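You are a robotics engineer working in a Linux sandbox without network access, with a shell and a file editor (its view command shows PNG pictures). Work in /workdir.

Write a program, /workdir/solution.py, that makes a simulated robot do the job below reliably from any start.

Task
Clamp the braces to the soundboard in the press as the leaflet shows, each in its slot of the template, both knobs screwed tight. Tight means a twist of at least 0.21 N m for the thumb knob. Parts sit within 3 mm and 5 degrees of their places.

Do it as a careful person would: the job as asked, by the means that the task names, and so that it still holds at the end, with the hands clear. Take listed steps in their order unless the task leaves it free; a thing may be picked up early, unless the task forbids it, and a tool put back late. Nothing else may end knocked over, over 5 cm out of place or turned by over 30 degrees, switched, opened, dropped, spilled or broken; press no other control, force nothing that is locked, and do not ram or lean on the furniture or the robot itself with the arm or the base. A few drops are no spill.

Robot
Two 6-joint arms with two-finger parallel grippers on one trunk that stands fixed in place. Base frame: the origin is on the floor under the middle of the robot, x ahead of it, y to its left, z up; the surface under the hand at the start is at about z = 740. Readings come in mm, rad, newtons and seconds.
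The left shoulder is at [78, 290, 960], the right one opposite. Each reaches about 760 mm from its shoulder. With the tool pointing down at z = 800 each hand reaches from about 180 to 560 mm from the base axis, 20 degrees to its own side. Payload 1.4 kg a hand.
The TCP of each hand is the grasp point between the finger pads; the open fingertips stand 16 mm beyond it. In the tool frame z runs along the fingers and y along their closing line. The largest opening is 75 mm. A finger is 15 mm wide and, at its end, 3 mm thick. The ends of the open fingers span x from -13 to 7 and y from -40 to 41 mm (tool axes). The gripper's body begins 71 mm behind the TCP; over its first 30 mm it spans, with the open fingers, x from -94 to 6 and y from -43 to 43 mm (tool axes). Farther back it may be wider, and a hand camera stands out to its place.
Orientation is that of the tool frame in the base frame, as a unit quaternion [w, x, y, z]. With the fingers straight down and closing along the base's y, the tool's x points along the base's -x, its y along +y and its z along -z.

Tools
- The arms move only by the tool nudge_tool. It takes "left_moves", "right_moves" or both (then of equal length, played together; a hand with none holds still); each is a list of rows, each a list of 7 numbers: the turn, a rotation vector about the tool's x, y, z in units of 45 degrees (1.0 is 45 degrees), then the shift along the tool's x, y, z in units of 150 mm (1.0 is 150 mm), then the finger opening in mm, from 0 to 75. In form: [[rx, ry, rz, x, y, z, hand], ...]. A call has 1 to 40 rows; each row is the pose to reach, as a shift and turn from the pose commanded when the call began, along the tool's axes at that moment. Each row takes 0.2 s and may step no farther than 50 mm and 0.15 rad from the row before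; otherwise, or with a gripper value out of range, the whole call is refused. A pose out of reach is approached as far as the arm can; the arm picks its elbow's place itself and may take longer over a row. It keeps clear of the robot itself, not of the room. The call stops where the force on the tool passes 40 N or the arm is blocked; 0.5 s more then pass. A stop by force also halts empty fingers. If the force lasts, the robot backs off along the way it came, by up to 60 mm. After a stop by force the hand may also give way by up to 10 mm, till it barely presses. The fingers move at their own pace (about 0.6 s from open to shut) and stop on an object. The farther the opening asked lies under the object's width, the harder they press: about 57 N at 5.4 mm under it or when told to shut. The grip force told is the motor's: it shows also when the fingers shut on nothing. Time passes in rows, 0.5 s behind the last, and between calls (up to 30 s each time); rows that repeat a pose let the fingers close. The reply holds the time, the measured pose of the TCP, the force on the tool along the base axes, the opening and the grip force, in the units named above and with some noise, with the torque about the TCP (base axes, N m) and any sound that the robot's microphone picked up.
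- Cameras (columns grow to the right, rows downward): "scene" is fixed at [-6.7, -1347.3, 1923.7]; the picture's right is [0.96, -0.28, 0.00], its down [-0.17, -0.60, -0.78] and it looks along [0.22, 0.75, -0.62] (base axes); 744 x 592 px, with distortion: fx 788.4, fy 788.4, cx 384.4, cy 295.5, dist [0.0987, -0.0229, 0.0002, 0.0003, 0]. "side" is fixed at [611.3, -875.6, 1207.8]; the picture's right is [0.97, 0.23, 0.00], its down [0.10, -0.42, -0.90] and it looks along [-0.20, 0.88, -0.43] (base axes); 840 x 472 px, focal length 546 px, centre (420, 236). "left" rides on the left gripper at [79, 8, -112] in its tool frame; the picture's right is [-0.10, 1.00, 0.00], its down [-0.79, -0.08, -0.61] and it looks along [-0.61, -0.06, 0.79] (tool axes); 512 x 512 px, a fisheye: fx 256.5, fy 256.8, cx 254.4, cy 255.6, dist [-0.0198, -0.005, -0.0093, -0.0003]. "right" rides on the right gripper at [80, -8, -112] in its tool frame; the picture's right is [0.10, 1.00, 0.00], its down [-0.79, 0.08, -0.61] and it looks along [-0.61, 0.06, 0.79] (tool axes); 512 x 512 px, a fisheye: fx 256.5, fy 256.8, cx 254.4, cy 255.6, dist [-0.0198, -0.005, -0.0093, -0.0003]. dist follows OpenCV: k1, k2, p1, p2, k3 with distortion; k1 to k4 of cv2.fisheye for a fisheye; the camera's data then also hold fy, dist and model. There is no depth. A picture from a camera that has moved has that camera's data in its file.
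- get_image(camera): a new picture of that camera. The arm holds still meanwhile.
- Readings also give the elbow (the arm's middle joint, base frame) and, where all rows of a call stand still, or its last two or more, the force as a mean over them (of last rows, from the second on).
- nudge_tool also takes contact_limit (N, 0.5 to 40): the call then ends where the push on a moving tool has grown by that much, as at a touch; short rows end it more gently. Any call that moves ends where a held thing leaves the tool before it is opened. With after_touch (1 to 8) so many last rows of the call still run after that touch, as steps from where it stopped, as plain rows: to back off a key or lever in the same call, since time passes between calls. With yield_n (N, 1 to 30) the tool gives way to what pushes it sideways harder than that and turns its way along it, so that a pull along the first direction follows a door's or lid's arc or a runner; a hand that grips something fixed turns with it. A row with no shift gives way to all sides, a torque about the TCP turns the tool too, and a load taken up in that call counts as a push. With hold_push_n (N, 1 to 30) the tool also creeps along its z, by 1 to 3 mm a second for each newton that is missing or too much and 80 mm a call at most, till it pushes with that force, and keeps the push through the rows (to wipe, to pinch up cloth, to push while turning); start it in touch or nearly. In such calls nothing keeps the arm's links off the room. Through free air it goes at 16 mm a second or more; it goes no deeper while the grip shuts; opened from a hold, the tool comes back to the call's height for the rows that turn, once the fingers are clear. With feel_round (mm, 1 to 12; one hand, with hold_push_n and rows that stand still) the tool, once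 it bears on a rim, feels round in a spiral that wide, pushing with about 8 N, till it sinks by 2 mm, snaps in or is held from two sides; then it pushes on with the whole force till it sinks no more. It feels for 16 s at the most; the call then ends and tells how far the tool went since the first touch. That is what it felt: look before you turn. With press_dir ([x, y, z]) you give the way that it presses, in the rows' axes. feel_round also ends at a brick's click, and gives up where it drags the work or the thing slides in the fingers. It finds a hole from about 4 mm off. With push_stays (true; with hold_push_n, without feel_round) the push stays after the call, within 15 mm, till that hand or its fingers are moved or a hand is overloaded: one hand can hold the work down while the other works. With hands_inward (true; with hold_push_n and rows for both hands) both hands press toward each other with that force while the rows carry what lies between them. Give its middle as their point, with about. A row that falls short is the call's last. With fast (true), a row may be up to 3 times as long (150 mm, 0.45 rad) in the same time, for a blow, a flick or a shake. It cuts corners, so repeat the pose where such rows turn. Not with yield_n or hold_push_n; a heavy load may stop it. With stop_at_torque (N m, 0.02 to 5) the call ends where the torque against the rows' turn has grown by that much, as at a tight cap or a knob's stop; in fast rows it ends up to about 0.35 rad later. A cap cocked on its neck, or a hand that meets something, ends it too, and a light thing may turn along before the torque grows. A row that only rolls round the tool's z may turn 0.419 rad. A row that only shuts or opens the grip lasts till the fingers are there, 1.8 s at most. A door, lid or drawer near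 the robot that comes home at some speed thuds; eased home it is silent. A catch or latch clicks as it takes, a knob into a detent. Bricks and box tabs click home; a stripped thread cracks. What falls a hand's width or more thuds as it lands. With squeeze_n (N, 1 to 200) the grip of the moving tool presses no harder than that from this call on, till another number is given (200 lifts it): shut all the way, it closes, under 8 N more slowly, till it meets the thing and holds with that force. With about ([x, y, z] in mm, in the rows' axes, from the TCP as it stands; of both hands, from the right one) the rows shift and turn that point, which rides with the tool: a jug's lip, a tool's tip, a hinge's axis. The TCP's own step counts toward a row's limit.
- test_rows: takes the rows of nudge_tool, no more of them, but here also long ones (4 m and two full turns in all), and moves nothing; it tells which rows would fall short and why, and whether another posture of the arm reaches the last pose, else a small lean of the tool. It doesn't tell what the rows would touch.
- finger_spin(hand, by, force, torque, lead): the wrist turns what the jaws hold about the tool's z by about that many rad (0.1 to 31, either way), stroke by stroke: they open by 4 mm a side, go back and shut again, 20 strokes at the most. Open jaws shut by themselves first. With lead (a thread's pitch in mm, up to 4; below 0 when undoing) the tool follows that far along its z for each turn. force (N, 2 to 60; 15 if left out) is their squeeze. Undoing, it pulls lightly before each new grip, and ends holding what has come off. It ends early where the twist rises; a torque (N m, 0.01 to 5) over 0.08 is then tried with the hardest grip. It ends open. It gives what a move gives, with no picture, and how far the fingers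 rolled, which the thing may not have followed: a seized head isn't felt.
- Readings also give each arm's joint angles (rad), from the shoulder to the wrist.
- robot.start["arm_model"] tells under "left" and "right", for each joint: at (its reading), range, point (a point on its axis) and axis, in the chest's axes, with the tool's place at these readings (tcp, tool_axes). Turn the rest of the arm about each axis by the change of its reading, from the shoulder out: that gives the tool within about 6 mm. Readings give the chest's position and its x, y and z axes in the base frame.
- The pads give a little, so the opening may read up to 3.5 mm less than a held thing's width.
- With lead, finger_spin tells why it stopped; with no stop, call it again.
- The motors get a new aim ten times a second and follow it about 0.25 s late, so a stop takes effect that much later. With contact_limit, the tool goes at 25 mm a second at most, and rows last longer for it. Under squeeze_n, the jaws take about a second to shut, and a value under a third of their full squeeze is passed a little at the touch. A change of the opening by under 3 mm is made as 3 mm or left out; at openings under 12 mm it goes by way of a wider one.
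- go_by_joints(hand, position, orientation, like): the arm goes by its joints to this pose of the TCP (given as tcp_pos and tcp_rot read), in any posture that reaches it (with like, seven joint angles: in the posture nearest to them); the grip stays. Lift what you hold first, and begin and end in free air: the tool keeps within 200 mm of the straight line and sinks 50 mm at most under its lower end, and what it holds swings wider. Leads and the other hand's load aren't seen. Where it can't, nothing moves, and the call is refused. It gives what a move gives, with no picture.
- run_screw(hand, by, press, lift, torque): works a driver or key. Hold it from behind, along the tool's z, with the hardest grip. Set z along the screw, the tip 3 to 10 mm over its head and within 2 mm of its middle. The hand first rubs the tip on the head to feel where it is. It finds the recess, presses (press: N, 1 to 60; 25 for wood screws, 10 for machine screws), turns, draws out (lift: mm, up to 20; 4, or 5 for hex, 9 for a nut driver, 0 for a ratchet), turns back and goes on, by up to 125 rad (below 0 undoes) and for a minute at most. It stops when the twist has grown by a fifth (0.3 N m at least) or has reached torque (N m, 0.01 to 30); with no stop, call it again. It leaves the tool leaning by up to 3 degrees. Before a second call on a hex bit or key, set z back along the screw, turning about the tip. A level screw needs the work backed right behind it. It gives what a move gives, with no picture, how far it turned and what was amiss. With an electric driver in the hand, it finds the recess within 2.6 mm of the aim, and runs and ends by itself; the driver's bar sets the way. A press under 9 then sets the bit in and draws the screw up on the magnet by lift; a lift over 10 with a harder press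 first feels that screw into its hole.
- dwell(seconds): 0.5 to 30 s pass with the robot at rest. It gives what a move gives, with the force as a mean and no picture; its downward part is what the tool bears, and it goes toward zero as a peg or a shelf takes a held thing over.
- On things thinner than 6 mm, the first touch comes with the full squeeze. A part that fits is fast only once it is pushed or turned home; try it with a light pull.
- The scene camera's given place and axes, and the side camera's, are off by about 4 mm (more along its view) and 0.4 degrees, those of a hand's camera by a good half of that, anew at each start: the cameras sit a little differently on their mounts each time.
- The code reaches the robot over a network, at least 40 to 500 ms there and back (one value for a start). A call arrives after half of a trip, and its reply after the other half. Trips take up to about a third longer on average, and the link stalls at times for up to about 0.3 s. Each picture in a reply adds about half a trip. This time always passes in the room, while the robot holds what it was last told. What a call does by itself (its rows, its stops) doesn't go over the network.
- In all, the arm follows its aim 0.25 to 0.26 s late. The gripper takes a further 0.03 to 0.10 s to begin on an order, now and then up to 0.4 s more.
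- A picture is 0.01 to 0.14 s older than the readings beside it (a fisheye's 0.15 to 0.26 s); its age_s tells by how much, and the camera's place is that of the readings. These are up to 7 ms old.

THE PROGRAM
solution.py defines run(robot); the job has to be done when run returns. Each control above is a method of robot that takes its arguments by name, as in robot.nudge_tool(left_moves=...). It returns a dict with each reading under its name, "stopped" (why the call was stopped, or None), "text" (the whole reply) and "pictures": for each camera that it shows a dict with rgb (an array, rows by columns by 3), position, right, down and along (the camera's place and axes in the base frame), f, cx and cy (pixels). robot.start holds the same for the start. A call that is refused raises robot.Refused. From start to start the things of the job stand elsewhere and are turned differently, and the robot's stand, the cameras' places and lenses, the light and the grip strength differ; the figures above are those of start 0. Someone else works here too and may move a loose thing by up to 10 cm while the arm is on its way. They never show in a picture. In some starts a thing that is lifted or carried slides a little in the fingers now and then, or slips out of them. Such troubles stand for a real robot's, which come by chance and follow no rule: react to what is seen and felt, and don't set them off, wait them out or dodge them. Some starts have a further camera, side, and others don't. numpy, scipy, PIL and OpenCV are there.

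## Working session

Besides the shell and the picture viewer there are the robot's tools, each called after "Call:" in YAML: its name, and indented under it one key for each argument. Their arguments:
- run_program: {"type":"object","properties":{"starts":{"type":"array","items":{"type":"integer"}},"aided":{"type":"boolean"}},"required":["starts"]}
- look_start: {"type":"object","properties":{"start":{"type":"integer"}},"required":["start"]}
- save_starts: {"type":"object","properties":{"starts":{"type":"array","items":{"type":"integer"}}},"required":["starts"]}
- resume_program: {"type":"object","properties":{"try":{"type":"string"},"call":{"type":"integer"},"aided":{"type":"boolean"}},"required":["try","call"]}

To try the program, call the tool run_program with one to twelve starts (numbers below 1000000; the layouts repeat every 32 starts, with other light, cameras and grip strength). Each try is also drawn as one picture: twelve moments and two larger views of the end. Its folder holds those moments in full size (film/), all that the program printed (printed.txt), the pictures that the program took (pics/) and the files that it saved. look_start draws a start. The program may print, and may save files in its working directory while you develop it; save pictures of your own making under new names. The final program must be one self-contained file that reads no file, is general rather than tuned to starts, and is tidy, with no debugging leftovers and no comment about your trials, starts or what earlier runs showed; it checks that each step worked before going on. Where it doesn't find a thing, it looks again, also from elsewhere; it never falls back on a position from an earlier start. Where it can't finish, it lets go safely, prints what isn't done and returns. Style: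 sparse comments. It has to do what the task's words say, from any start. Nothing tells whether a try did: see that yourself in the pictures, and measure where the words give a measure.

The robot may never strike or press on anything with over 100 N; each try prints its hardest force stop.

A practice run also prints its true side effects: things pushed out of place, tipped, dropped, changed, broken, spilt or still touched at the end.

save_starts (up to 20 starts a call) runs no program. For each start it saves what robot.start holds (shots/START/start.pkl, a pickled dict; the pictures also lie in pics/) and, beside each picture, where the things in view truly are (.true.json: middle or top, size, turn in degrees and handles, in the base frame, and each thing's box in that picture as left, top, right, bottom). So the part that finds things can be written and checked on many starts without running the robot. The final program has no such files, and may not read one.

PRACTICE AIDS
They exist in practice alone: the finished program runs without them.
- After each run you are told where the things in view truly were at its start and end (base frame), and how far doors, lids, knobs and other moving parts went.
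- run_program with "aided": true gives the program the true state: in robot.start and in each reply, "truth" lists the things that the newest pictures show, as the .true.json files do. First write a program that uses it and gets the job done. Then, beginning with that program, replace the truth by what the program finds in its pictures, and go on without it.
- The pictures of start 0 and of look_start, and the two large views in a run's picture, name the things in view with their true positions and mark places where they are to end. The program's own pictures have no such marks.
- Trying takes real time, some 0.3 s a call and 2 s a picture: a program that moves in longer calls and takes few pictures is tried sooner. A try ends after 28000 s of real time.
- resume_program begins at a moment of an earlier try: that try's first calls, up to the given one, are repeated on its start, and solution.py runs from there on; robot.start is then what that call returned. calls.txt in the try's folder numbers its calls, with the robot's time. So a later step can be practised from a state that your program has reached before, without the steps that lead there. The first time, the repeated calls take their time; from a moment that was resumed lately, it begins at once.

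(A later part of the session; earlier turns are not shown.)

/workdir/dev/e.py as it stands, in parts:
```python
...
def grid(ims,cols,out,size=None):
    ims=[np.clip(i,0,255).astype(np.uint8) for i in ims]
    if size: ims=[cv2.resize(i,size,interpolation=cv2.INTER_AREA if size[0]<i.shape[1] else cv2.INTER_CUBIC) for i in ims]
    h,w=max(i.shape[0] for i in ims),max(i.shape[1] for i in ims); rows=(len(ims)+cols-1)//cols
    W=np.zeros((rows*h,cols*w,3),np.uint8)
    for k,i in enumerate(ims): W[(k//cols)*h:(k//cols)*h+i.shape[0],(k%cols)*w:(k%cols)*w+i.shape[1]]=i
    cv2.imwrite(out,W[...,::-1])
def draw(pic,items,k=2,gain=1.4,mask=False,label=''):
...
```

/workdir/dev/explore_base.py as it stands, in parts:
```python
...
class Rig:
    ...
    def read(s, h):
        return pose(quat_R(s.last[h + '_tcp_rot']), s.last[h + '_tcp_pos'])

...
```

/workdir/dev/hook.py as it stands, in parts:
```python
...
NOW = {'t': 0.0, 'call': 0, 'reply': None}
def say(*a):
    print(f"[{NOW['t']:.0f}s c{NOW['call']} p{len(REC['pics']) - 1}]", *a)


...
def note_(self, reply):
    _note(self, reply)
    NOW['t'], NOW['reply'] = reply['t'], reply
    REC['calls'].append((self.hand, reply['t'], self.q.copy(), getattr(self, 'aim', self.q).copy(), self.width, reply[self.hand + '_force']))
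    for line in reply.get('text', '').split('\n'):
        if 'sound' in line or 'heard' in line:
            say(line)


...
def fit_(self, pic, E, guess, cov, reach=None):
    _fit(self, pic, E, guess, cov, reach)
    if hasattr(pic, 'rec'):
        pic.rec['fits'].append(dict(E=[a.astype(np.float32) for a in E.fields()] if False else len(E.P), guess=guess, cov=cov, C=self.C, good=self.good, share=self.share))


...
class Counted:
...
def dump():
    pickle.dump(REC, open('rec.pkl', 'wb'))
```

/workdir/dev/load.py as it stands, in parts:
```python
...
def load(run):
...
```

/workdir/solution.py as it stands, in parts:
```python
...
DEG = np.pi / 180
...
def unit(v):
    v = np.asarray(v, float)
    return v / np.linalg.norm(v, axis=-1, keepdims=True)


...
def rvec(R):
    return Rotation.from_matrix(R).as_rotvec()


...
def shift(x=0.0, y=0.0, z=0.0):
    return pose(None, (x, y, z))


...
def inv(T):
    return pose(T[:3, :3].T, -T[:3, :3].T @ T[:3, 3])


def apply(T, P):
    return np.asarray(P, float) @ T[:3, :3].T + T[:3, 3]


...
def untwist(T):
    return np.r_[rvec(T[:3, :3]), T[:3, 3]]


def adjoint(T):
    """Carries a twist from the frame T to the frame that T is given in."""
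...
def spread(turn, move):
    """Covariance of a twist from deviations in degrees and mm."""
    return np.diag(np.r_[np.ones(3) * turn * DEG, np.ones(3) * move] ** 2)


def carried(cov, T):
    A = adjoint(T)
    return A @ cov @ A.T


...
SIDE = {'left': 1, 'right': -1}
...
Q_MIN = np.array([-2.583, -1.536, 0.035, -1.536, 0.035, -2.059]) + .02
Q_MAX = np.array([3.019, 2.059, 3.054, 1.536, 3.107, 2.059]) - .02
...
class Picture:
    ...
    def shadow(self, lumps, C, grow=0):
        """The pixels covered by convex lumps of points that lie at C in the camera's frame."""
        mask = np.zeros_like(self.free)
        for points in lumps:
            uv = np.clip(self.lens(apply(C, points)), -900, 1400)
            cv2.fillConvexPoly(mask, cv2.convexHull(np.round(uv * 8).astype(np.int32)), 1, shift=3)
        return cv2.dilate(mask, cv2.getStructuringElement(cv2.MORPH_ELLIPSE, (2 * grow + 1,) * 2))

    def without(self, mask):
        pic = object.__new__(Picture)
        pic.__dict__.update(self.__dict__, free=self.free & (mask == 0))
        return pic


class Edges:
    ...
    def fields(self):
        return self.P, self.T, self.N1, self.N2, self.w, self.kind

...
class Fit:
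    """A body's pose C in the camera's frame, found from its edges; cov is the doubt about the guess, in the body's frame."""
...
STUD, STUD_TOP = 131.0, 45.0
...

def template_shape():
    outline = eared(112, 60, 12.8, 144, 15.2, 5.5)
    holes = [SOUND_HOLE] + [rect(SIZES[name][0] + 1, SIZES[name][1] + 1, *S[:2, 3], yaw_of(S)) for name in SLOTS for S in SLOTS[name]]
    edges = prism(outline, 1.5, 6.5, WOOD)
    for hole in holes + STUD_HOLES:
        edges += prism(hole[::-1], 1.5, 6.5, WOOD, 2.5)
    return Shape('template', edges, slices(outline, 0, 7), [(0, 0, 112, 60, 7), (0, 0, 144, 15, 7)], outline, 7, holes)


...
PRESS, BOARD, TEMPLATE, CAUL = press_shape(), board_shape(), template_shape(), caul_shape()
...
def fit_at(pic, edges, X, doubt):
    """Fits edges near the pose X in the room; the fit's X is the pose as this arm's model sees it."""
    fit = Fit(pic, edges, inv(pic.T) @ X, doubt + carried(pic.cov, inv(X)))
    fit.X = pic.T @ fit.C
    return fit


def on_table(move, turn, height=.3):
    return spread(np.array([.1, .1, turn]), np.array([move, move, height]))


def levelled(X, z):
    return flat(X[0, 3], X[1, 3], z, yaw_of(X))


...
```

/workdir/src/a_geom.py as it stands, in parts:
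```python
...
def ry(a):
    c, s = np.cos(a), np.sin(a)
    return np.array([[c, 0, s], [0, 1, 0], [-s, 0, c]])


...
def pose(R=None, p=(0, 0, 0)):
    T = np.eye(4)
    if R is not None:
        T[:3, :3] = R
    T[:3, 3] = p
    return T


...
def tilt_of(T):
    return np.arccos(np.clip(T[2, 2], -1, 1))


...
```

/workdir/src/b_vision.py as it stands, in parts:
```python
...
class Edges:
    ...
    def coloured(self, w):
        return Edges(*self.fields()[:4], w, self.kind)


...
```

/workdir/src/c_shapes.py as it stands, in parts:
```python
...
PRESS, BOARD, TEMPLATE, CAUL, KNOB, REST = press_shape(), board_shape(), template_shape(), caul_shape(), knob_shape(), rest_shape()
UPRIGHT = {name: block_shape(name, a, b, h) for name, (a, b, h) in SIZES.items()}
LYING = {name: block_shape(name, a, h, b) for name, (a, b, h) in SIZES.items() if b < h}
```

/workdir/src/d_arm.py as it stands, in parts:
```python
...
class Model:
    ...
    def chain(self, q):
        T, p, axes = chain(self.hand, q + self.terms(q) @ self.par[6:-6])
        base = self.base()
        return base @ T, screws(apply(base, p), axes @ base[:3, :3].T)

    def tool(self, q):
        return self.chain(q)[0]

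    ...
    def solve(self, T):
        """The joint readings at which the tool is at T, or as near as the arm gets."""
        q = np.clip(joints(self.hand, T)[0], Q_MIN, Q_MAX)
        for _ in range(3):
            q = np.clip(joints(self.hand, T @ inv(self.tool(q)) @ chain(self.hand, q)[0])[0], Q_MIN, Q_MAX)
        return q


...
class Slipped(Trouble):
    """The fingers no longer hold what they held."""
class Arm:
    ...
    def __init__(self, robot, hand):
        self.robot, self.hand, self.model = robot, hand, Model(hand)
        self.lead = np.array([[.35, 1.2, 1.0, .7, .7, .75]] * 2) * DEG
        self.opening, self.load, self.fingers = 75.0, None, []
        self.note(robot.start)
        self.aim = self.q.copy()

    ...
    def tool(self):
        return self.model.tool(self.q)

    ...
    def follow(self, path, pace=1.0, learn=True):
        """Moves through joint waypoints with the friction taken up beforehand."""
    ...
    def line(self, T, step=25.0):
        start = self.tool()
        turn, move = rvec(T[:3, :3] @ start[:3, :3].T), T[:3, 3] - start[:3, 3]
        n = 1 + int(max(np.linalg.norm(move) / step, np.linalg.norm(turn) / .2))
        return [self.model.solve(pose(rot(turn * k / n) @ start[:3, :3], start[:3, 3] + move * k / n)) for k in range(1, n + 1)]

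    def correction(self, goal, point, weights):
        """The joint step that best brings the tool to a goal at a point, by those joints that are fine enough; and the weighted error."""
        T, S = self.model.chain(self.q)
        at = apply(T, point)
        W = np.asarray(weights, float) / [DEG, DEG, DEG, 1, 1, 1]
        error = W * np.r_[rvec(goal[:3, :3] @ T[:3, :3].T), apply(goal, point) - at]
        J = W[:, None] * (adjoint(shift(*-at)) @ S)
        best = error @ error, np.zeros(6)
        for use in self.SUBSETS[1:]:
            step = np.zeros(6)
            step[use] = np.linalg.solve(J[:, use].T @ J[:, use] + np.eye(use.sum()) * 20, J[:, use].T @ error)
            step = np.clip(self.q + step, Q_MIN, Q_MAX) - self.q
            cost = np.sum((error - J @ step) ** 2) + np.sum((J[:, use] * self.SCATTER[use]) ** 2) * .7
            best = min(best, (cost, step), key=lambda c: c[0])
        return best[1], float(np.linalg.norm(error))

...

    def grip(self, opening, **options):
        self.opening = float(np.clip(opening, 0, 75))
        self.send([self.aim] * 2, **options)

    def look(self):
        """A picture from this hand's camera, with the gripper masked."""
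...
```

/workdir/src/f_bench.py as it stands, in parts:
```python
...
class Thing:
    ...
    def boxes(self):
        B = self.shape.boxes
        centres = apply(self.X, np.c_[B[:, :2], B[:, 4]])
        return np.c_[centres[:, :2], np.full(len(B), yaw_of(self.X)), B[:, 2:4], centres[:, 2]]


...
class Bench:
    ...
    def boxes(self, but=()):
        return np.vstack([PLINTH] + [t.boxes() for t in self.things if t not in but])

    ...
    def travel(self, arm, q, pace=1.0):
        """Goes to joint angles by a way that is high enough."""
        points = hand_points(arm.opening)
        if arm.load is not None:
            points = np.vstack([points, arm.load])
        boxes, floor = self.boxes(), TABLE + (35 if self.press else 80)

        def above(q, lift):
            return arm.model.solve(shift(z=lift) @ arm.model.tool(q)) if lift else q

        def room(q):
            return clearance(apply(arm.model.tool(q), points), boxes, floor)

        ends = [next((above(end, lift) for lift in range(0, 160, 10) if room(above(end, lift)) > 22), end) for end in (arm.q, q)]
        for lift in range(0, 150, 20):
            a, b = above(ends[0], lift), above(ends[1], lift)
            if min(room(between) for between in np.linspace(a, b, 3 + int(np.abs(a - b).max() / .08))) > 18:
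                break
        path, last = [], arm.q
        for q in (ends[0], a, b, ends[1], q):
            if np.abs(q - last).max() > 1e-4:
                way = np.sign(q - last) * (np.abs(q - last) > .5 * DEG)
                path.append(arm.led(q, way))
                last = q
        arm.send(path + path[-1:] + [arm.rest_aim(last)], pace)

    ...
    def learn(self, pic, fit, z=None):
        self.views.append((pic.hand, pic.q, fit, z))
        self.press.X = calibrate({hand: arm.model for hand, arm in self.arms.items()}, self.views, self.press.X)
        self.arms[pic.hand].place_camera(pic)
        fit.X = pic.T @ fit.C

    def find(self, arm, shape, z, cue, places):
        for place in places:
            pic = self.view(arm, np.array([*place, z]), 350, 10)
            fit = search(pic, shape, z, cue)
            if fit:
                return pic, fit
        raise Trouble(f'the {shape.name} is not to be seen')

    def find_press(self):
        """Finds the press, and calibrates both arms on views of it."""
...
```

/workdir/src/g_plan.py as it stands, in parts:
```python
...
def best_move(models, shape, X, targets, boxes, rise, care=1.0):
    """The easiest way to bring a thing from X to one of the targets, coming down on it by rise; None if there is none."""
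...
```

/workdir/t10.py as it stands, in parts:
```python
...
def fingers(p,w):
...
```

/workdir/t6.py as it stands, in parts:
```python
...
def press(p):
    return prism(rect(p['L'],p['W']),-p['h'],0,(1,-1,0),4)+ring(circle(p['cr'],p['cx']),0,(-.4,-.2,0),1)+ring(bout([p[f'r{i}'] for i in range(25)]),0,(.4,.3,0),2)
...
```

```bash
cd /workdir && python3 - <<'EOF'
s=open('src/d_arm.py').read()
a=s.index("    def correction(self"); b=s.index("    def grip(self")
s=s[:a]+'''    def dipped(self, q, depth):
        """The joint angles that put the tool lower by the shoulder alone."""
        T, S = self.model.chain(q)
        return q - np.eye(6)[1] * depth / (adjoint(shift(*-T[:3, 3])) @ S)[5, 1]

    def correction(self, goal, point, weights, slide):
        """The weighted error of the tool at a point, and the step of those joints that mend it best."""
        T, S = self.model.chain(self.q)
        at, S = apply(T, point), adjoint(shift(*-apply(T, point))) @ S
        W = np.diag(np.asarray(weights, float) / [DEG, DEG, DEG, 1, 1, 1])
        if slide:
            dip = unit(W @ S[:, 1])
            W = W - slide * np.outer(dip, dip @ W)
        error, J = W @ np.r_[rvec(goal[:3, :3] @ T[:3, :3].T), apply(goal, point) - at], W @ S
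        best = .7 * error @ error, np.zeros(6)
        for use in self.SUBSETS[1:]:
            step = np.zeros(6)
            step[use] = np.linalg.solve(J[:, use].T @ J[:, use] + np.eye(use.sum()) * 60, J[:, use].T @ error)
            step = np.clip(self.q + step, Q_MIN, Q_MAX) - self.q
            cost = np.sum((error - J @ step) ** 2) + np.sum((J[:, use] * self.SCATTER[use]) ** 2) * .7
            best = min(best, (cost, step), key=lambda c: c[0])
        return float(np.linalg.norm(error)), best[1]

    def settle(self, goal, within=1.0, point=(0, 0, 12), weights=(.4, .4, .5, 1, 1, .8), slide=0.0, tries=5):
        """Creeps to a pose; slide is the share of the error along the shoulder's own arc that does not matter."""
        for _ in range(tries):
            error, step = self.correction(goal, point, weights, slide)
            if error < within or not step.any():
                break
            self.follow([self.q + step], .3)

'''+s[b:]
s=s.replace("self.opening, self.load, self.fingers = 75.0, None, []","self.opening, self.held, self.fingers = 75.0, None, []")
open('src/d_arm.py','w').write(s)
s=open('src/f_bench.py').read()
s=s.replace("""        if arm.load is not None:
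            points = np.vstack([points, arm.load])
""","""        if arm.held:
            points = np.vstack([points, apply(arm.held.X, np.vstack(arm.held.shape.lumps)[::3])])
""")
open('src/f_bench.py','w').write(s)
EOF
cat > src/h_hands.py <<'EOF'


# Taking and putting

class Moved(Trouble):
    """A thing is not where it was seen."""


class Hands(Bench):
    """Takes things up and puts them down. A held thing's X is its pose in the tool's frame."""

    def uncovered(self, pic, things, grow=2):
        arm = self.arms[pic.hand]
        for thing in things:
            C = inv(arm.model.eye()) @ thing.X if thing is arm.held else inv(pic.T) @ thing.X
            pic = pic.without(pic.shadow(thing.shape.lumps, C, grow))
        return pic

    def sight(self, arm, thing):
        pic = arm.look()
        fit = fit_at(pic, thing.shape.edges, thing.X, on_table(1.5, 1, .6))
        if fit.share < .45 or fit.good < 30:
            raise Moved(f'the {thing.shape.name} is not where it was')
        thing.X = fit.X

    def take(self, arm, thing, grasp, squeeze):
        arm.opening = grasp.opening
        self.travel(arm, arm.model.solve(shift(z=28) @ thing.X @ grasp.G))
        self.sight(arm, thing)
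        goal = thing.X @ grasp.G
        tips = apply(grasp.G, [(-3, 0, 16), (7, 0, 16)])[:, 2].min()
        over = shift(z=thing.shape.top - tips + 4) @ goal
        arm.follow(arm.line(over), .4)
        arm.settle(over, 1.2, weights=(.4, .4, .5, 1, 1, .3))
        arm.follow(arm.line(goal), .25)
        arm.settle(goal, 1.2, tries=3)
        arm.grip(0, squeeze_n=squeeze)
        if not -4.5 < arm.width - grasp.span < 3:
            arm.grip(grasp.opening)
            arm.follow(arm.line(shift(z=40) @ goal), .4)
            raise Moved(f'the fingers missed the {thing.shape.name}')
        miss = (inv(arm.tool()) @ goal @ shift(z=12))[:3, 3] - [0, 0, 12]
        self.things.remove(thing)
        arm.held, thing.X, thing.grasp = thing, shift(miss[0], 0, miss[2]) @ inv(grasp.G), grasp
        arm.follow(arm.line(shift(z=25) @ arm.tool()), .3)

    def feel(self, arm, pic, doubt):
        """Finds how the held thing sits in the fingers."""
        thing, eye = arm.held, arm.model.eye()
        if arm.width < thing.grasp.span - 5:
            raise Slipped(f'the {thing.shape.name} slipped out of the fingers')
        fit = Fit(pic, thing.shape.edges.coloured((0, 0, 0)), inv(eye) @ thing.X, carried(doubt, inv(thing.X)))
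        thing.X = eye @ fit.C
        return fit

    def let_go(self, arm, X, slack):
        thing = arm.held
        arm.grip(min(thing.grasp.opening, thing.grasp.span + slack))
        arm.held, thing.X = None, X
        self.things.append(thing)
        arm.follow(arm.line(shift(z=25) @ arm.tool()), .25)
EOF
cat >> dev/hook.py <<'EOF'


def freeze(o, memo):
    if isinstance(o, Shape):
        return ('@shape', o.name, o.top)
    if isinstance(o, Counted):
        return ('@robot',)
    if isinstance(o, (list, tuple)):
        return type(o)(freeze(v, memo) for v in o)
    if isinstance(o, dict):
        return {k: freeze(v, memo) for k, v in o.items()}
    if type(o).__name__ in globals() and hasattr(o, '__dict__'):
        if id(o) in memo:
            return ('@ref', id(o))
        memo.add(id(o))
        return ('@obj', id(o), type(o).__name__, freeze(o.__dict__, memo))
    return o


def thaw(o, memo, robot):
    if isinstance(o, tuple) and o and isinstance(o[0], str) and o[0][:1] == '@':
        if o[0] == '@shape':
            return next(s for s in [v for v in globals().values() if isinstance(v, Shape)] + [*UPRIGHT.values(), *LYING.values()] if (s.name, s.top) == o[1:])
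        if o[0] == '@robot':
            return robot
        if o[0] == '@ref':
            return memo[o[1]]
        memo[o[1]] = new = object.__new__(globals()[o[2]])
        new.__dict__.update(thaw(o[3], memo, robot))
        return new
    if isinstance(o, (list, tuple)):
        return type(o)(thaw(v, memo, robot) for v in o)
    if isinstance(o, dict):
        return {k: thaw(v, memo, robot) for k, v in o.items()}
    return o


def checkpoint(b, name):
    pickle.dump((NOW['call'], freeze(b, set())), open(f'ck_{name}.pkl', 'wb'))
    say('checkpoint', name)


def restored(robot, cls):
    robot = Counted(robot)
    if 'STATE' not in globals():
        return cls(robot), True
    import base64, zlib
    NOW['call'], state = pickle.loads(zlib.decompress(base64.b64decode(STATE)))
    b = thaw(state, {}, robot)
    b.__class__ = cls
    return b, False
EOF
python3 - <<'EOF'
s=open('/workdir/dev/hook.py').read()
s=s.replace("self.width, reply[self.hand + '_force']))","self.width, reply[self.hand + '_force'], reply[self.hand + '_ft_torque'], NOW['call'], self.model.tool(self.q)))")
s=s.replace("E=[a.astype(np.float32) for a in E.fields()] if False else len(E.P)","E=len(E.P)")
open('/workdir/dev/hook.py','w').write(s)
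EOF
cat > mk.sh <<'EOF'
#!/bin/bash
cd /workdir; if [ -n "$1" ]; then cat src/*.py dev/hook.py dev/$1.py > solution.py; else cat src/*.py > solution.py; fi
if [ -n "$2" ]; then python3 - "$2" <<'PY'
import sys,zlib,base64,pickle
d=open('runs/'+sys.argv[1],'rb').read(); print('resume at call',pickle.loads(d)[0])
open('solution.py','a').write('\nSTATE = %r\n'%base64.b64encode(zlib.compress(d)))
PY
fi
python3 -m py_compile solution.py && wc -l solution.py
EOF
cat > dev/x2.py <<'EOF'


def onto_studs(b, arm, z, stack):
    thing = arm.held
    S = shift(z=STUD_TOP)
    b.travel(arm, arm.model.solve(b.press.X @ shift(z=10) @ S @ inv(thing.X)))
    for k in range(4):
        pic = arm.look()
        f = b.feel(arm, pic, spread(.7, .7))
        p = fit_at(b.uncovered(pic, [thing] + stack), PRESS.edges, b.press.X, on_table(.5, .2))
        rel = inv(p.X) @ arm.tool() @ thing.X
        say('held', f.good, round(f.share, 2), 'press', p.good, round(p.share, 2), untwist(inv(b.press.X) @ p.X) / [DEG, DEG, DEG, 1, 1, 1], 'holes', apply(rel, [(STUD, 0, 0), (-STUD, 0, 0)]).ravel())
        entry = p.X @ S @ inv(thing.X)
        hover = arm.model.tool(arm.dipped(arm.model.solve(entry), -4))
        args = dict(point=thing.X[:3, 3], weights=(.6, .6, 2.3, 1, 1, 1), slide=.75)
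        err = arm.correction(hover, **args)[0]
        say('error', round(err, 2))
        if err < .6 or k == 3:
            break
        arm.settle(hover, .45, **args)
    h = (inv(p.X) @ arm.tool() @ thing.X)[2, 3] - STUD_TOP
    arm.follow([arm.dipped(arm.q, h + 7)], .2, False)
    pic = arm.look()
    f = b.feel(arm, pic, spread(2, 1.5))
    rel = inv(p.X) @ arm.tool() @ thing.X
    say('dipped: held', f.good, round(f.share, 2), 'holes', apply(rel, [(STUD, 0, 0), (-STUD, 0, 0)]).ravel())
    arm.follow(arm.line(p.X @ shift(z=z) @ inv(thing.X), 10), .2, False)
    pic = arm.look()
    f = b.feel(arm, pic, spread(2, 1.5))
    rel = inv(p.X) @ arm.tool() @ thing.X
    say('down: held', f.good, round(f.share, 2), 'holes', apply(rel, [(STUD, 0, 0), (-STUD, 0, 0)]).ravel())


def lift(b, thing, move, squeeze):
    arm = b.arm(move.hand)
    say('move', move.hand, round(move.cost, 1), move.grasp.tilt, move.grasp.G[:3, 3], move.grasp.span)
    b.take(arm, thing, move.grasp, squeeze)
    H = thing.X
    f = b.feel(arm, arm.look(), spread(2, 1.5))
    say('took', round(arm.width, 1), f.good, round(f.share, 2), untwist(inv(H) @ thing.X) / [DEG, DEG, DEG, 1, 1, 1])
    return arm


def run(robot):
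    b, fresh = restored(robot, Hands)
    try:
        if fresh:
            b.find_press()
            checkpoint(b, 'press')
        X, Y = b.press.X[:2, 3]
        M = [a.model for a in b.arms.values()]
        found = {}
        for hand, shape, cue in (('right', TEMPLATE, orange), ('left', BOARD, wooden)):
            arm, s = b.arm(hand), SIDE[hand]
            pic, fit = b.find(arm, shape, 764, cue, [(X - 70, Y + s * 280)])
            b.learn(pic, fit, 764)
            found[shape] = Thing(shape, levelled(fit.X, 764))
            b.things += [found[shape], Thing(REST, levelled(fit.X, 740))]
        b.things.append(Thing(CAUL, b.press.X @ shift(0, 180, -24)))
        board, template = found[BOARD], found[TEMPLATE]
        home = board.X @ shift(-30)
        arm = lift(b, board, best_move(M[:1], BOARD, board.X, [home @ shift(z=4.2)], b.boxes([board]), 20), 25)
        goal = home @ inv(board.X)
        arm.follow(arm.line(shift(z=12) @ goal), .4)
        arm.settle(shift(z=10) @ goal, 1.5)
        arm.follow(arm.line(shift(z=-.5) @ goal), .2)
        b.let_go(arm, home, 9)
        arm = lift(b, board, best_move(M[:1], BOARD, board.X, [b.press.X @ shift(z=4.2)], b.boxes([board]), 50), 25)
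        onto_studs(b, arm, 2.5, [])
        b.let_go(arm, b.press.X, 9)
        arm.look()
        checkpoint(b, 'board')
        arm = lift(b, template, best_move(M[1:], TEMPLATE, template.X, [b.press.X @ shift(z=2)], b.boxes([template]), 50), 35)
        onto_studs(b, arm, 1, [board])
        b.let_go(arm, b.press.X @ shift(z=2), 9)
        arm.look()
        checkpoint(b, 'template')
    finally:
        dump()
EOF
./mk.sh x2
```

```text
1342 solution.py
```

Call:
run_program:
  starts: [0,5]

```text
start 0: the program crashed; ended at 154 s after 98 calls; force stops 0; side effects: press guide is still touched; picture: runs/008_start0/film.png
truly, at the start (base frame, mm): spruce soundboard middle [378.0, 399.0, 765.0], turned 180.0 degrees; orange template middle [404.0, -168.0, 767.0], turned 180.0 degrees; cross brace middle [244.0, -252.0, 748.0], turned 46.0 degrees; cross brace middle [316.0, -332.0, 752.0], turned 2.0 degrees; tail block middle [695.0, -229.0, 748.0], turned -65.0 degrees; fan brace middle [594.0, -402.0, 748.0], turned -176.0 degrees; fan brace middle [488.0, -389.0, 748.0], turned -176.0 degrees; fan brace middle [611.0, -182.0, 748.0], turned 98.0 degrees; clear caul middle [306.0, 104.0, 757.0], turned -91.0 degrees; thumb knob middle [599.0, 425.0, 748.0], turned -78.0 degrees; thumb knob middle [520.0, 573.0, 748.0], turned 87.0 degrees; press base middle [485.0, 90.0, 774.0], turned -90.0 degrees; brace holder middle [410.0, -309.0, 743.0], turned -88.0 degrees; soundboard rest middle [363.0, 399.0, 752.0], turned -90.0 degrees; template rest middle [389.0, -168.0, 752.0], turned -90.0 degrees
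truly, at the end (base frame, mm): spruce soundboard middle [485.0, 90.0, 765.0], turned -90.0 degrees; orange template middle [501.0, 109.0, 794.0], turned -91.0 degrees; cross brace middle [244.0, -252.0, 748.0], turned 46.0 degrees; cross brace middle [316.0, -332.0, 752.0], turned 2.0 degrees; tail block middle [695.0, -229.0, 748.0], turned -65.0 degrees; fan brace middle [594.0, -402.0, 748.0], turned -176.0 degrees; fan brace middle [488.0, -389.0, 748.0], turned -176.0 degrees; fan brace middle [611.0, -182.0, 748.0], turned 98.0 degrees; clear caul middle [306.0, 104.0, 757.0], turned -91.0 degrees; thumb knob middle [599.0, 425.0, 748.0], turned -78.0 degrees; thumb knob middle [520.0, 573.0, 748.0], turned 87.0 degrees; press base middle [485.0, 90.0, 774.0], turned -90.0 degrees; template rest middle [389.0, -168.0, 752.0], turned -90.0 degrees; soundboard rest middle [363.0, 399.0, 752.0], turned -90.0 degrees; leaflet middle [752.0, 45.0, 873.0], turned -85.0 degrees; brace holder middle [410.0, -309.0, 743.0], turned -88.0 degrees
30.72   -2.97   51.45 -131.27   -2.77   49.89]
[101s c62 p19] error 1.35
[104s c65 p20] held 184 0.9 press 148 0.97 [ 0.05  0.08 -0.17 -0.63  0.9  -0.68] holes [ 131.06   -1.73   51.5  -130.94   -0.89   50.19]
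[104s c65 p20] error 1.29
[104s c66 p21] held 182 0.89 press 146 0.96 [ 0.05  0.06 -0.19 -0.59  0.9  -0.65] holes [ 131.01   -1.63   51.52 -130.99   -1.11   50.  ]
[104s c66 p21] error 1.18
[107s c68 p22] dipped: held 178 0.87 holes [ 132.54    1.39   36.5  -129.46    1.4    37.16]
[110s c70 p23] down: held 177 0.87 holes [ 130.65    1.36    5.16 -131.33   -0.22    1.87]
[114s c73 p24] checkpoint board
[119s c74 p24] move right 1.5 25 [-54.1   49.55  18.26] 21.4
[134s c84 p26] took 17.2 181 0.39 [ 1.37 -0.27  0.64  1.41  0.25 -0.27]
[139s c86 p27] held 112 0.24 press 116 0.99 [ 0.15 -0.11  0.37  2.24  2.44 -0.49] holes [ 120.67   -2.64   44.33 -141.17    1.03   52.58]
[139s c86 p27] error 10.97
[145s c91 p28] held 107 0.24 press 101 0.98 [ 0.16 -0.08  0.06  0.89  1.   -0.63] holes [ 134.99    3.99   52.4  -126.85   -0.97   44.55]
[145s c91 p28] error 5.17
[148s c94 p29] held 132 0.29 press 105 0.99 [ 0.12 -0.05  0.01  0.33  0.6  -0.51] holes [ 132.43   -1.1    52.43 -129.39   -0.06   43.02]
[148s c94 p29] error 2.39
[148s c95 p30] held 164 0.36 press 105 0.99 [ 0.12 -0.04  0.01  0.34  0.59 -0.5 ] holes [ 132.45   -2.6    52.31 -129.34    0.43   42.21]
[148s c95 p30] error 3.05
[151s c97 p31] dipped: held 165 0.36 holes [ 134.34   -3.38   51.42 -126.97    2.     33.13]
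Traceback (most recent call last):
  File "solution.py", line 1337, in run
    onto_studs(b, arm, 1, [board])
    ~~~~~~~~~~^^^^^^^^^^^^^^^^^^^^
  File "solution.py", line 1290, in onto_studs
    arm.follow(arm.line(p.X @ shift(z=z) @ inv(thing.X), 10), .2, False)
    ~~~~~~~~~~^^^^^^^^^^^^^^^^^^^^^^^^^^^^^^^^^^^^^^^^^^^^^^^^^^^^^^^^^^
  File "solution.py", line 662, in follow
    self.send(aims + [aims[-1], self.rest_aim(last)], pace)
    ~~~~~~~~~^^^^^^^^^^^^^^^^^^^^^^^^^^^^^^^^^^^^^^^^^^^^^^
  File "solution.py", line 646, in send
    raise Trouble(f"the {self.hand} arm was stopped: {reply['stopped'] or 'out of reach'}")
<run_path>.Trouble: the right arm was stopped: stopped in row 10 (right hand): the held thing left the tool; the commanded pose is now the measured one

start 5: the program ran to its end; ended at 209 s after 105 calls; force stops 0; side effects: none; picture: runs/008_start5/film.png
truly, at the start (base frame, mm): spruce soundboard middle [540.0, 373.0, 765.0], turned 179.0 degrees; orange template middle [464.0, -202.0, 767.0], turned -180.0 degrees; cross brace middle [420.0, -296.0, 748.0], turned 6.0 degrees; cross brace middle [557.0, -489.0, 748.0], turned -129.0 degrees; tail block middle [712.0, -337.0, 748.0], turned 11.0 degrees; fan brace middle [650.0, -159.0, 748.0], turned -88.0 degrees; fan brace middle [549.0, -413.0, 743.0], turned 14.0 degrees; fan brace middle [392.0, -448.0, 748.0], turned 170.0 degrees; clear caul middle [358.0, 38.0, 757.0], turned -94.0 degrees; thumb knob middle [317.0, 381.0, 748.0], turned -120.0 degrees; thumb knob middle [345.0, 264.0, 748.0], turned 141.0 degrees; press base middle [535.0, 40.0, 774.0], turned -90.0 degrees; brace holder middle [454.0, -352.0, 743.0], turned -90.0 degrees; template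 rest middle [449.0, -201.0, 752.0], turned -90.0 degrees; soundboard rest middle [525.0, 373.0, 752.0], turned -91.0 degrees
truly, at the end (base frame, mm): spruce soundboard middle [538.0, 38.0, 788.0], turned -91.0 degrees; orange template middle [540.0, 57.0, 796.0], turned -89.0 degrees; cross brace middle [420.0, -296.0, 748.0], turned 6.0 degrees; cross brace middle [557.0, -489.0, 748.0], turned -129.0 degrees; tail block middle [712.0, -337.0, 748.0], turned 11.0 degrees; fan brace middle [650.0, -159.0, 748.0], turned -88.0 degrees; fan brace middle [549.0, -413.0, 743.0], turned 14.0 degrees; fan brace middle [392.0, -448.0, 748.0], turned 170.0 degrees; clear caul middle [358.0, 38.0, 757.0], turned -94.0 degrees; thumb knob middle [317.0, 381.0, 748.0], turned -120.0 degrees; thumb knob middle [345.0, 264.0, 748.0], turned 141.0 degrees; press base middle [535.0, 40.0, 774.0], turned -90.0 degrees; template rest middle [449.0, -201.0, 752.0], turned -89.0 degrees; leaflet middle [799.0, -44.0, 873.0], turned -98.0 degrees; brace holder middle [454.0, -352.0, 743.0], turned -90.0 degrees; soundboard rest middle [525.0, 373.0, 752.0], turned -91.0 degrees
[59s c29 p11] checkpoint press
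[71s c34 p13] move left 0.8 25 [ 32.17 -35.74  13.96] 30.799002882215543
[86s c42 p15] took 31.4 173 0.98 [ 0.14 -0.13 -2.09  1.35  1.55 -0.12]
[100s c48 p15] move left 1.6 30 [73.94 41.49 13.86] 54.08486437162421
[114s c56 p17] took 53.8 185 0.92 [-0.27  0.08  1.03 -0.87 -0.92  0.25]
[120s c58 p18] held 180 0.89 press 145 1.0 [-0.02  0.06  0.01  2.02 -0.48 -0.23] holes [ 126.18    4.91   49.27 -135.8     8.17   49.28]
[120s c58 p18] error 8.82
[126s c62 p19] held 183 0.91 press 153 0.98 [ 0.06  0.08 -0.11  0.71  0.54 -0.45] holes [ 130.57   -2.11   54.37 -131.35   -2.5    48.16]
[126s c62 p19] error 1.47
[136s c68 p20] held 181 0.9 press 152 0.99 [ 0.06  0.05 -0.18  0.43  0.68 -0.56] holes [ 129.55   -1.08   53.94 -132.4    -0.92   48.77]
[136s c68 p20] error 1.23
[136s c69 p21] held 181 0.9 press 153 0.99 [ 0.07  0.07 -0.18  0.41  0.76 -0.53] holes [ 129.55   -1.15   53.94 -132.4    -0.93   48.73]
[136s c69 p21] error 1.22
[140s c71 p22] dipped: held 189 0.94 holes [ 129.94   -0.82   45.86 -132.02    3.33   44.53]
[145s c73 p23] down: held 176 0.88 holes [ 131.28   -2.64   44.46 -129.9    -4.02   23.76]
[150s c76 p24] checkpoint board
[156s c77 p24] move right 1.5 25 [-54.1   49.55  18.26] 21.4
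[172s c86 p26] took 17.1 183 0.38 [ 0.75  0.23 -1.22  3.04 -2.14 -0.82]
[178s c88 p27] held 167 0.35 press 98 1.0 [ 0.09 -0.17  0.2   2.21  0.67 -0.45] holes [ 122.56    2.08   49.53 -139.4     6.62   49.97]
[178s c88 p27] error 10.62
[187s c93 p28] held 202 0.43 press 79 0.98 [ 0.05 -0.09  0.03  0.6  -0.19 -0.37] holes [ 133.58   -0.34   50.56 -128.32    0.49   43.36]
[187s c93 p28] error 2.79
[193s c97 p29] held 201 0.43 press 93 0.99 [-0.02 -0.1   0.12  1.05 -0.07  0.07] holes [ 131.59   -0.76   50.54 -130.32   -0.84   43.51]
[193s c97 p29] error 1.37
[193s c98 p30] held 193 0.41 press 93 0.99 [-0.02 -0.09  0.11  1.05 -0.1   0.05] holes [ 131.91   -0.54   50.7  -129.98   -1.23   43.15]
[193s c98 p30] error 1.59
[197s c100 p31] dipped: held 190 0.42 holes [ 134.85    1.92   49.89 -126.32   -0.59   29.15]
[202s c102 p32] down: held 99 0.21 holes [ 132.84  -10.56   20.83 -129.03   -3.32   16.48]
[208s c105 p33] checkpoint template
```

```bash
cd /workdir && cat >> dev/load.py <<'EOF'
def shapes_by_len():
    return {len(s.edges.P):s for s in [PRESS,BOARD,TEMPLATE,CAUL,KNOB,*UPRIGHT.values(),*LYING.values()]}
def shown(get,i,k=2,only=None,gain=1.4):
    pic=get(i); S=shapes_by_len()
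    return draw(pic,[(S[f['E']].edges.coloured((0,0,0)),f['C']) for f in pic.meta['fits'] if f['E'] in S and (only is None or S[f['E']] in only)],k,gain,label=str(i))
EOF
cat > t1.py <<'EOF'
exec(open('dev/load.py').read())
R,get=load('008_start5'); R0,get0=load('008_start0')
grid([shown(get,21,only=[BOARD])[300:],shown(get0,21,only=[BOARD])[300:],shown(get,26)[300:],draw(get(30),[])[300:]],2,'v1.png')
EOF
python3 t1.py
```

```text
(no output)
```

View /workdir/v1.png

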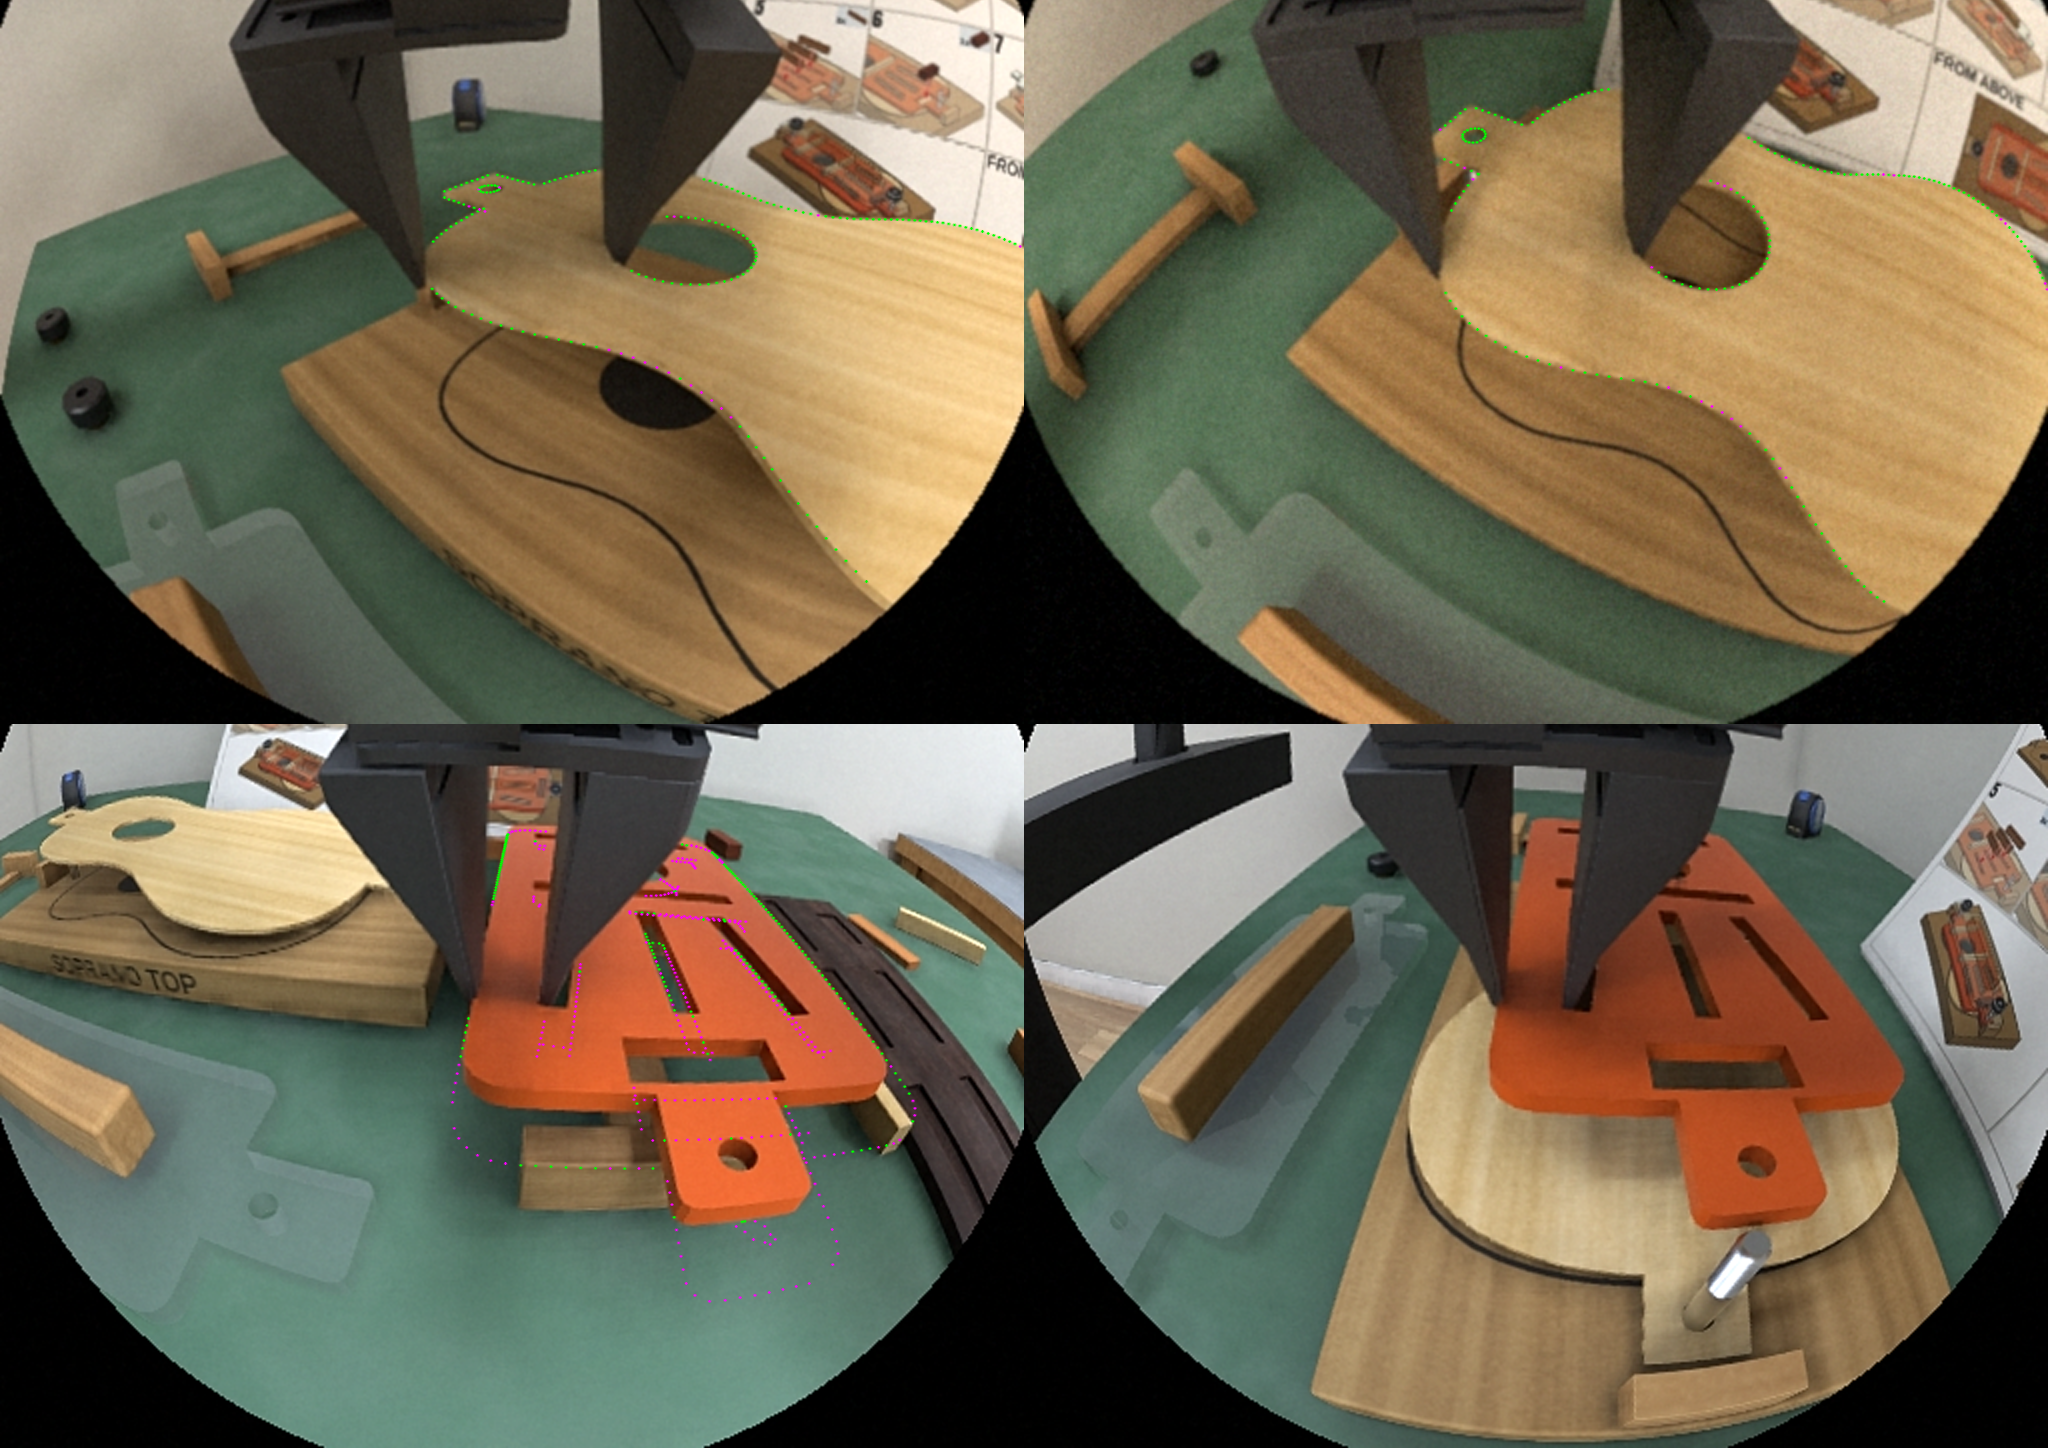

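```bash
cd /workdir && cat > t1.py <<'EOF'
exec(open('dev/load.py').read())
R,get=load('008_start5'); R0,get0=load('008_start0')
ims=[shown(get,25,1),shown(get0,25,1)]
for g,i in ((get,26),(get0,26),(get,30),(get0,30)):
    pic=g(i); f0=g(26).meta['fits'][0]; best=None
    for a in range(-4,22,4):
      for dx in (0,10,20):
        C=f0['guess']@shift(-50+dx)@pose(ry(a*DEG))@shift(50)
        f=Fit(pic,TEMPLATE.edges,C,spread(1.5,2))
        if best is None or f.good>best.good: best=f
    D=inv(f0['guess']@shift(-50,49))@best.C@shift(-50,49)
    print(i,best.good,best.share,untwist(D)/[DEG,DEG,DEG,1,1,1],'tilt',tilt_of(pic.T@best.C)/DEG)
    ims.append(draw(pic,[(TEMPLATE.edges,best.C)],1))
grid(ims,3,'v1.png')
EOF
python3 t1.py
```

```text
26 336 0.7759815242494227 [-0.15  0.19 -1.16 21.81 -1.33 -1.71] tilt 1.4941638077586237
26 334 0.7292576419213974 [ 0.34  1.29 -1.48 23.33 -1.4  -2.07] tilt 1.5376267649710966
30 328 0.7488584474885844 [ 0.61 -1.5  -0.77 22.95 -1.32 -2.64] tilt 2.2038437879522816
30 333 0.7239130434782609 [ 2.34 -0.19 -1.13 24.69 -1.28 -3.4 ] tilt 2.6161208954271027
```

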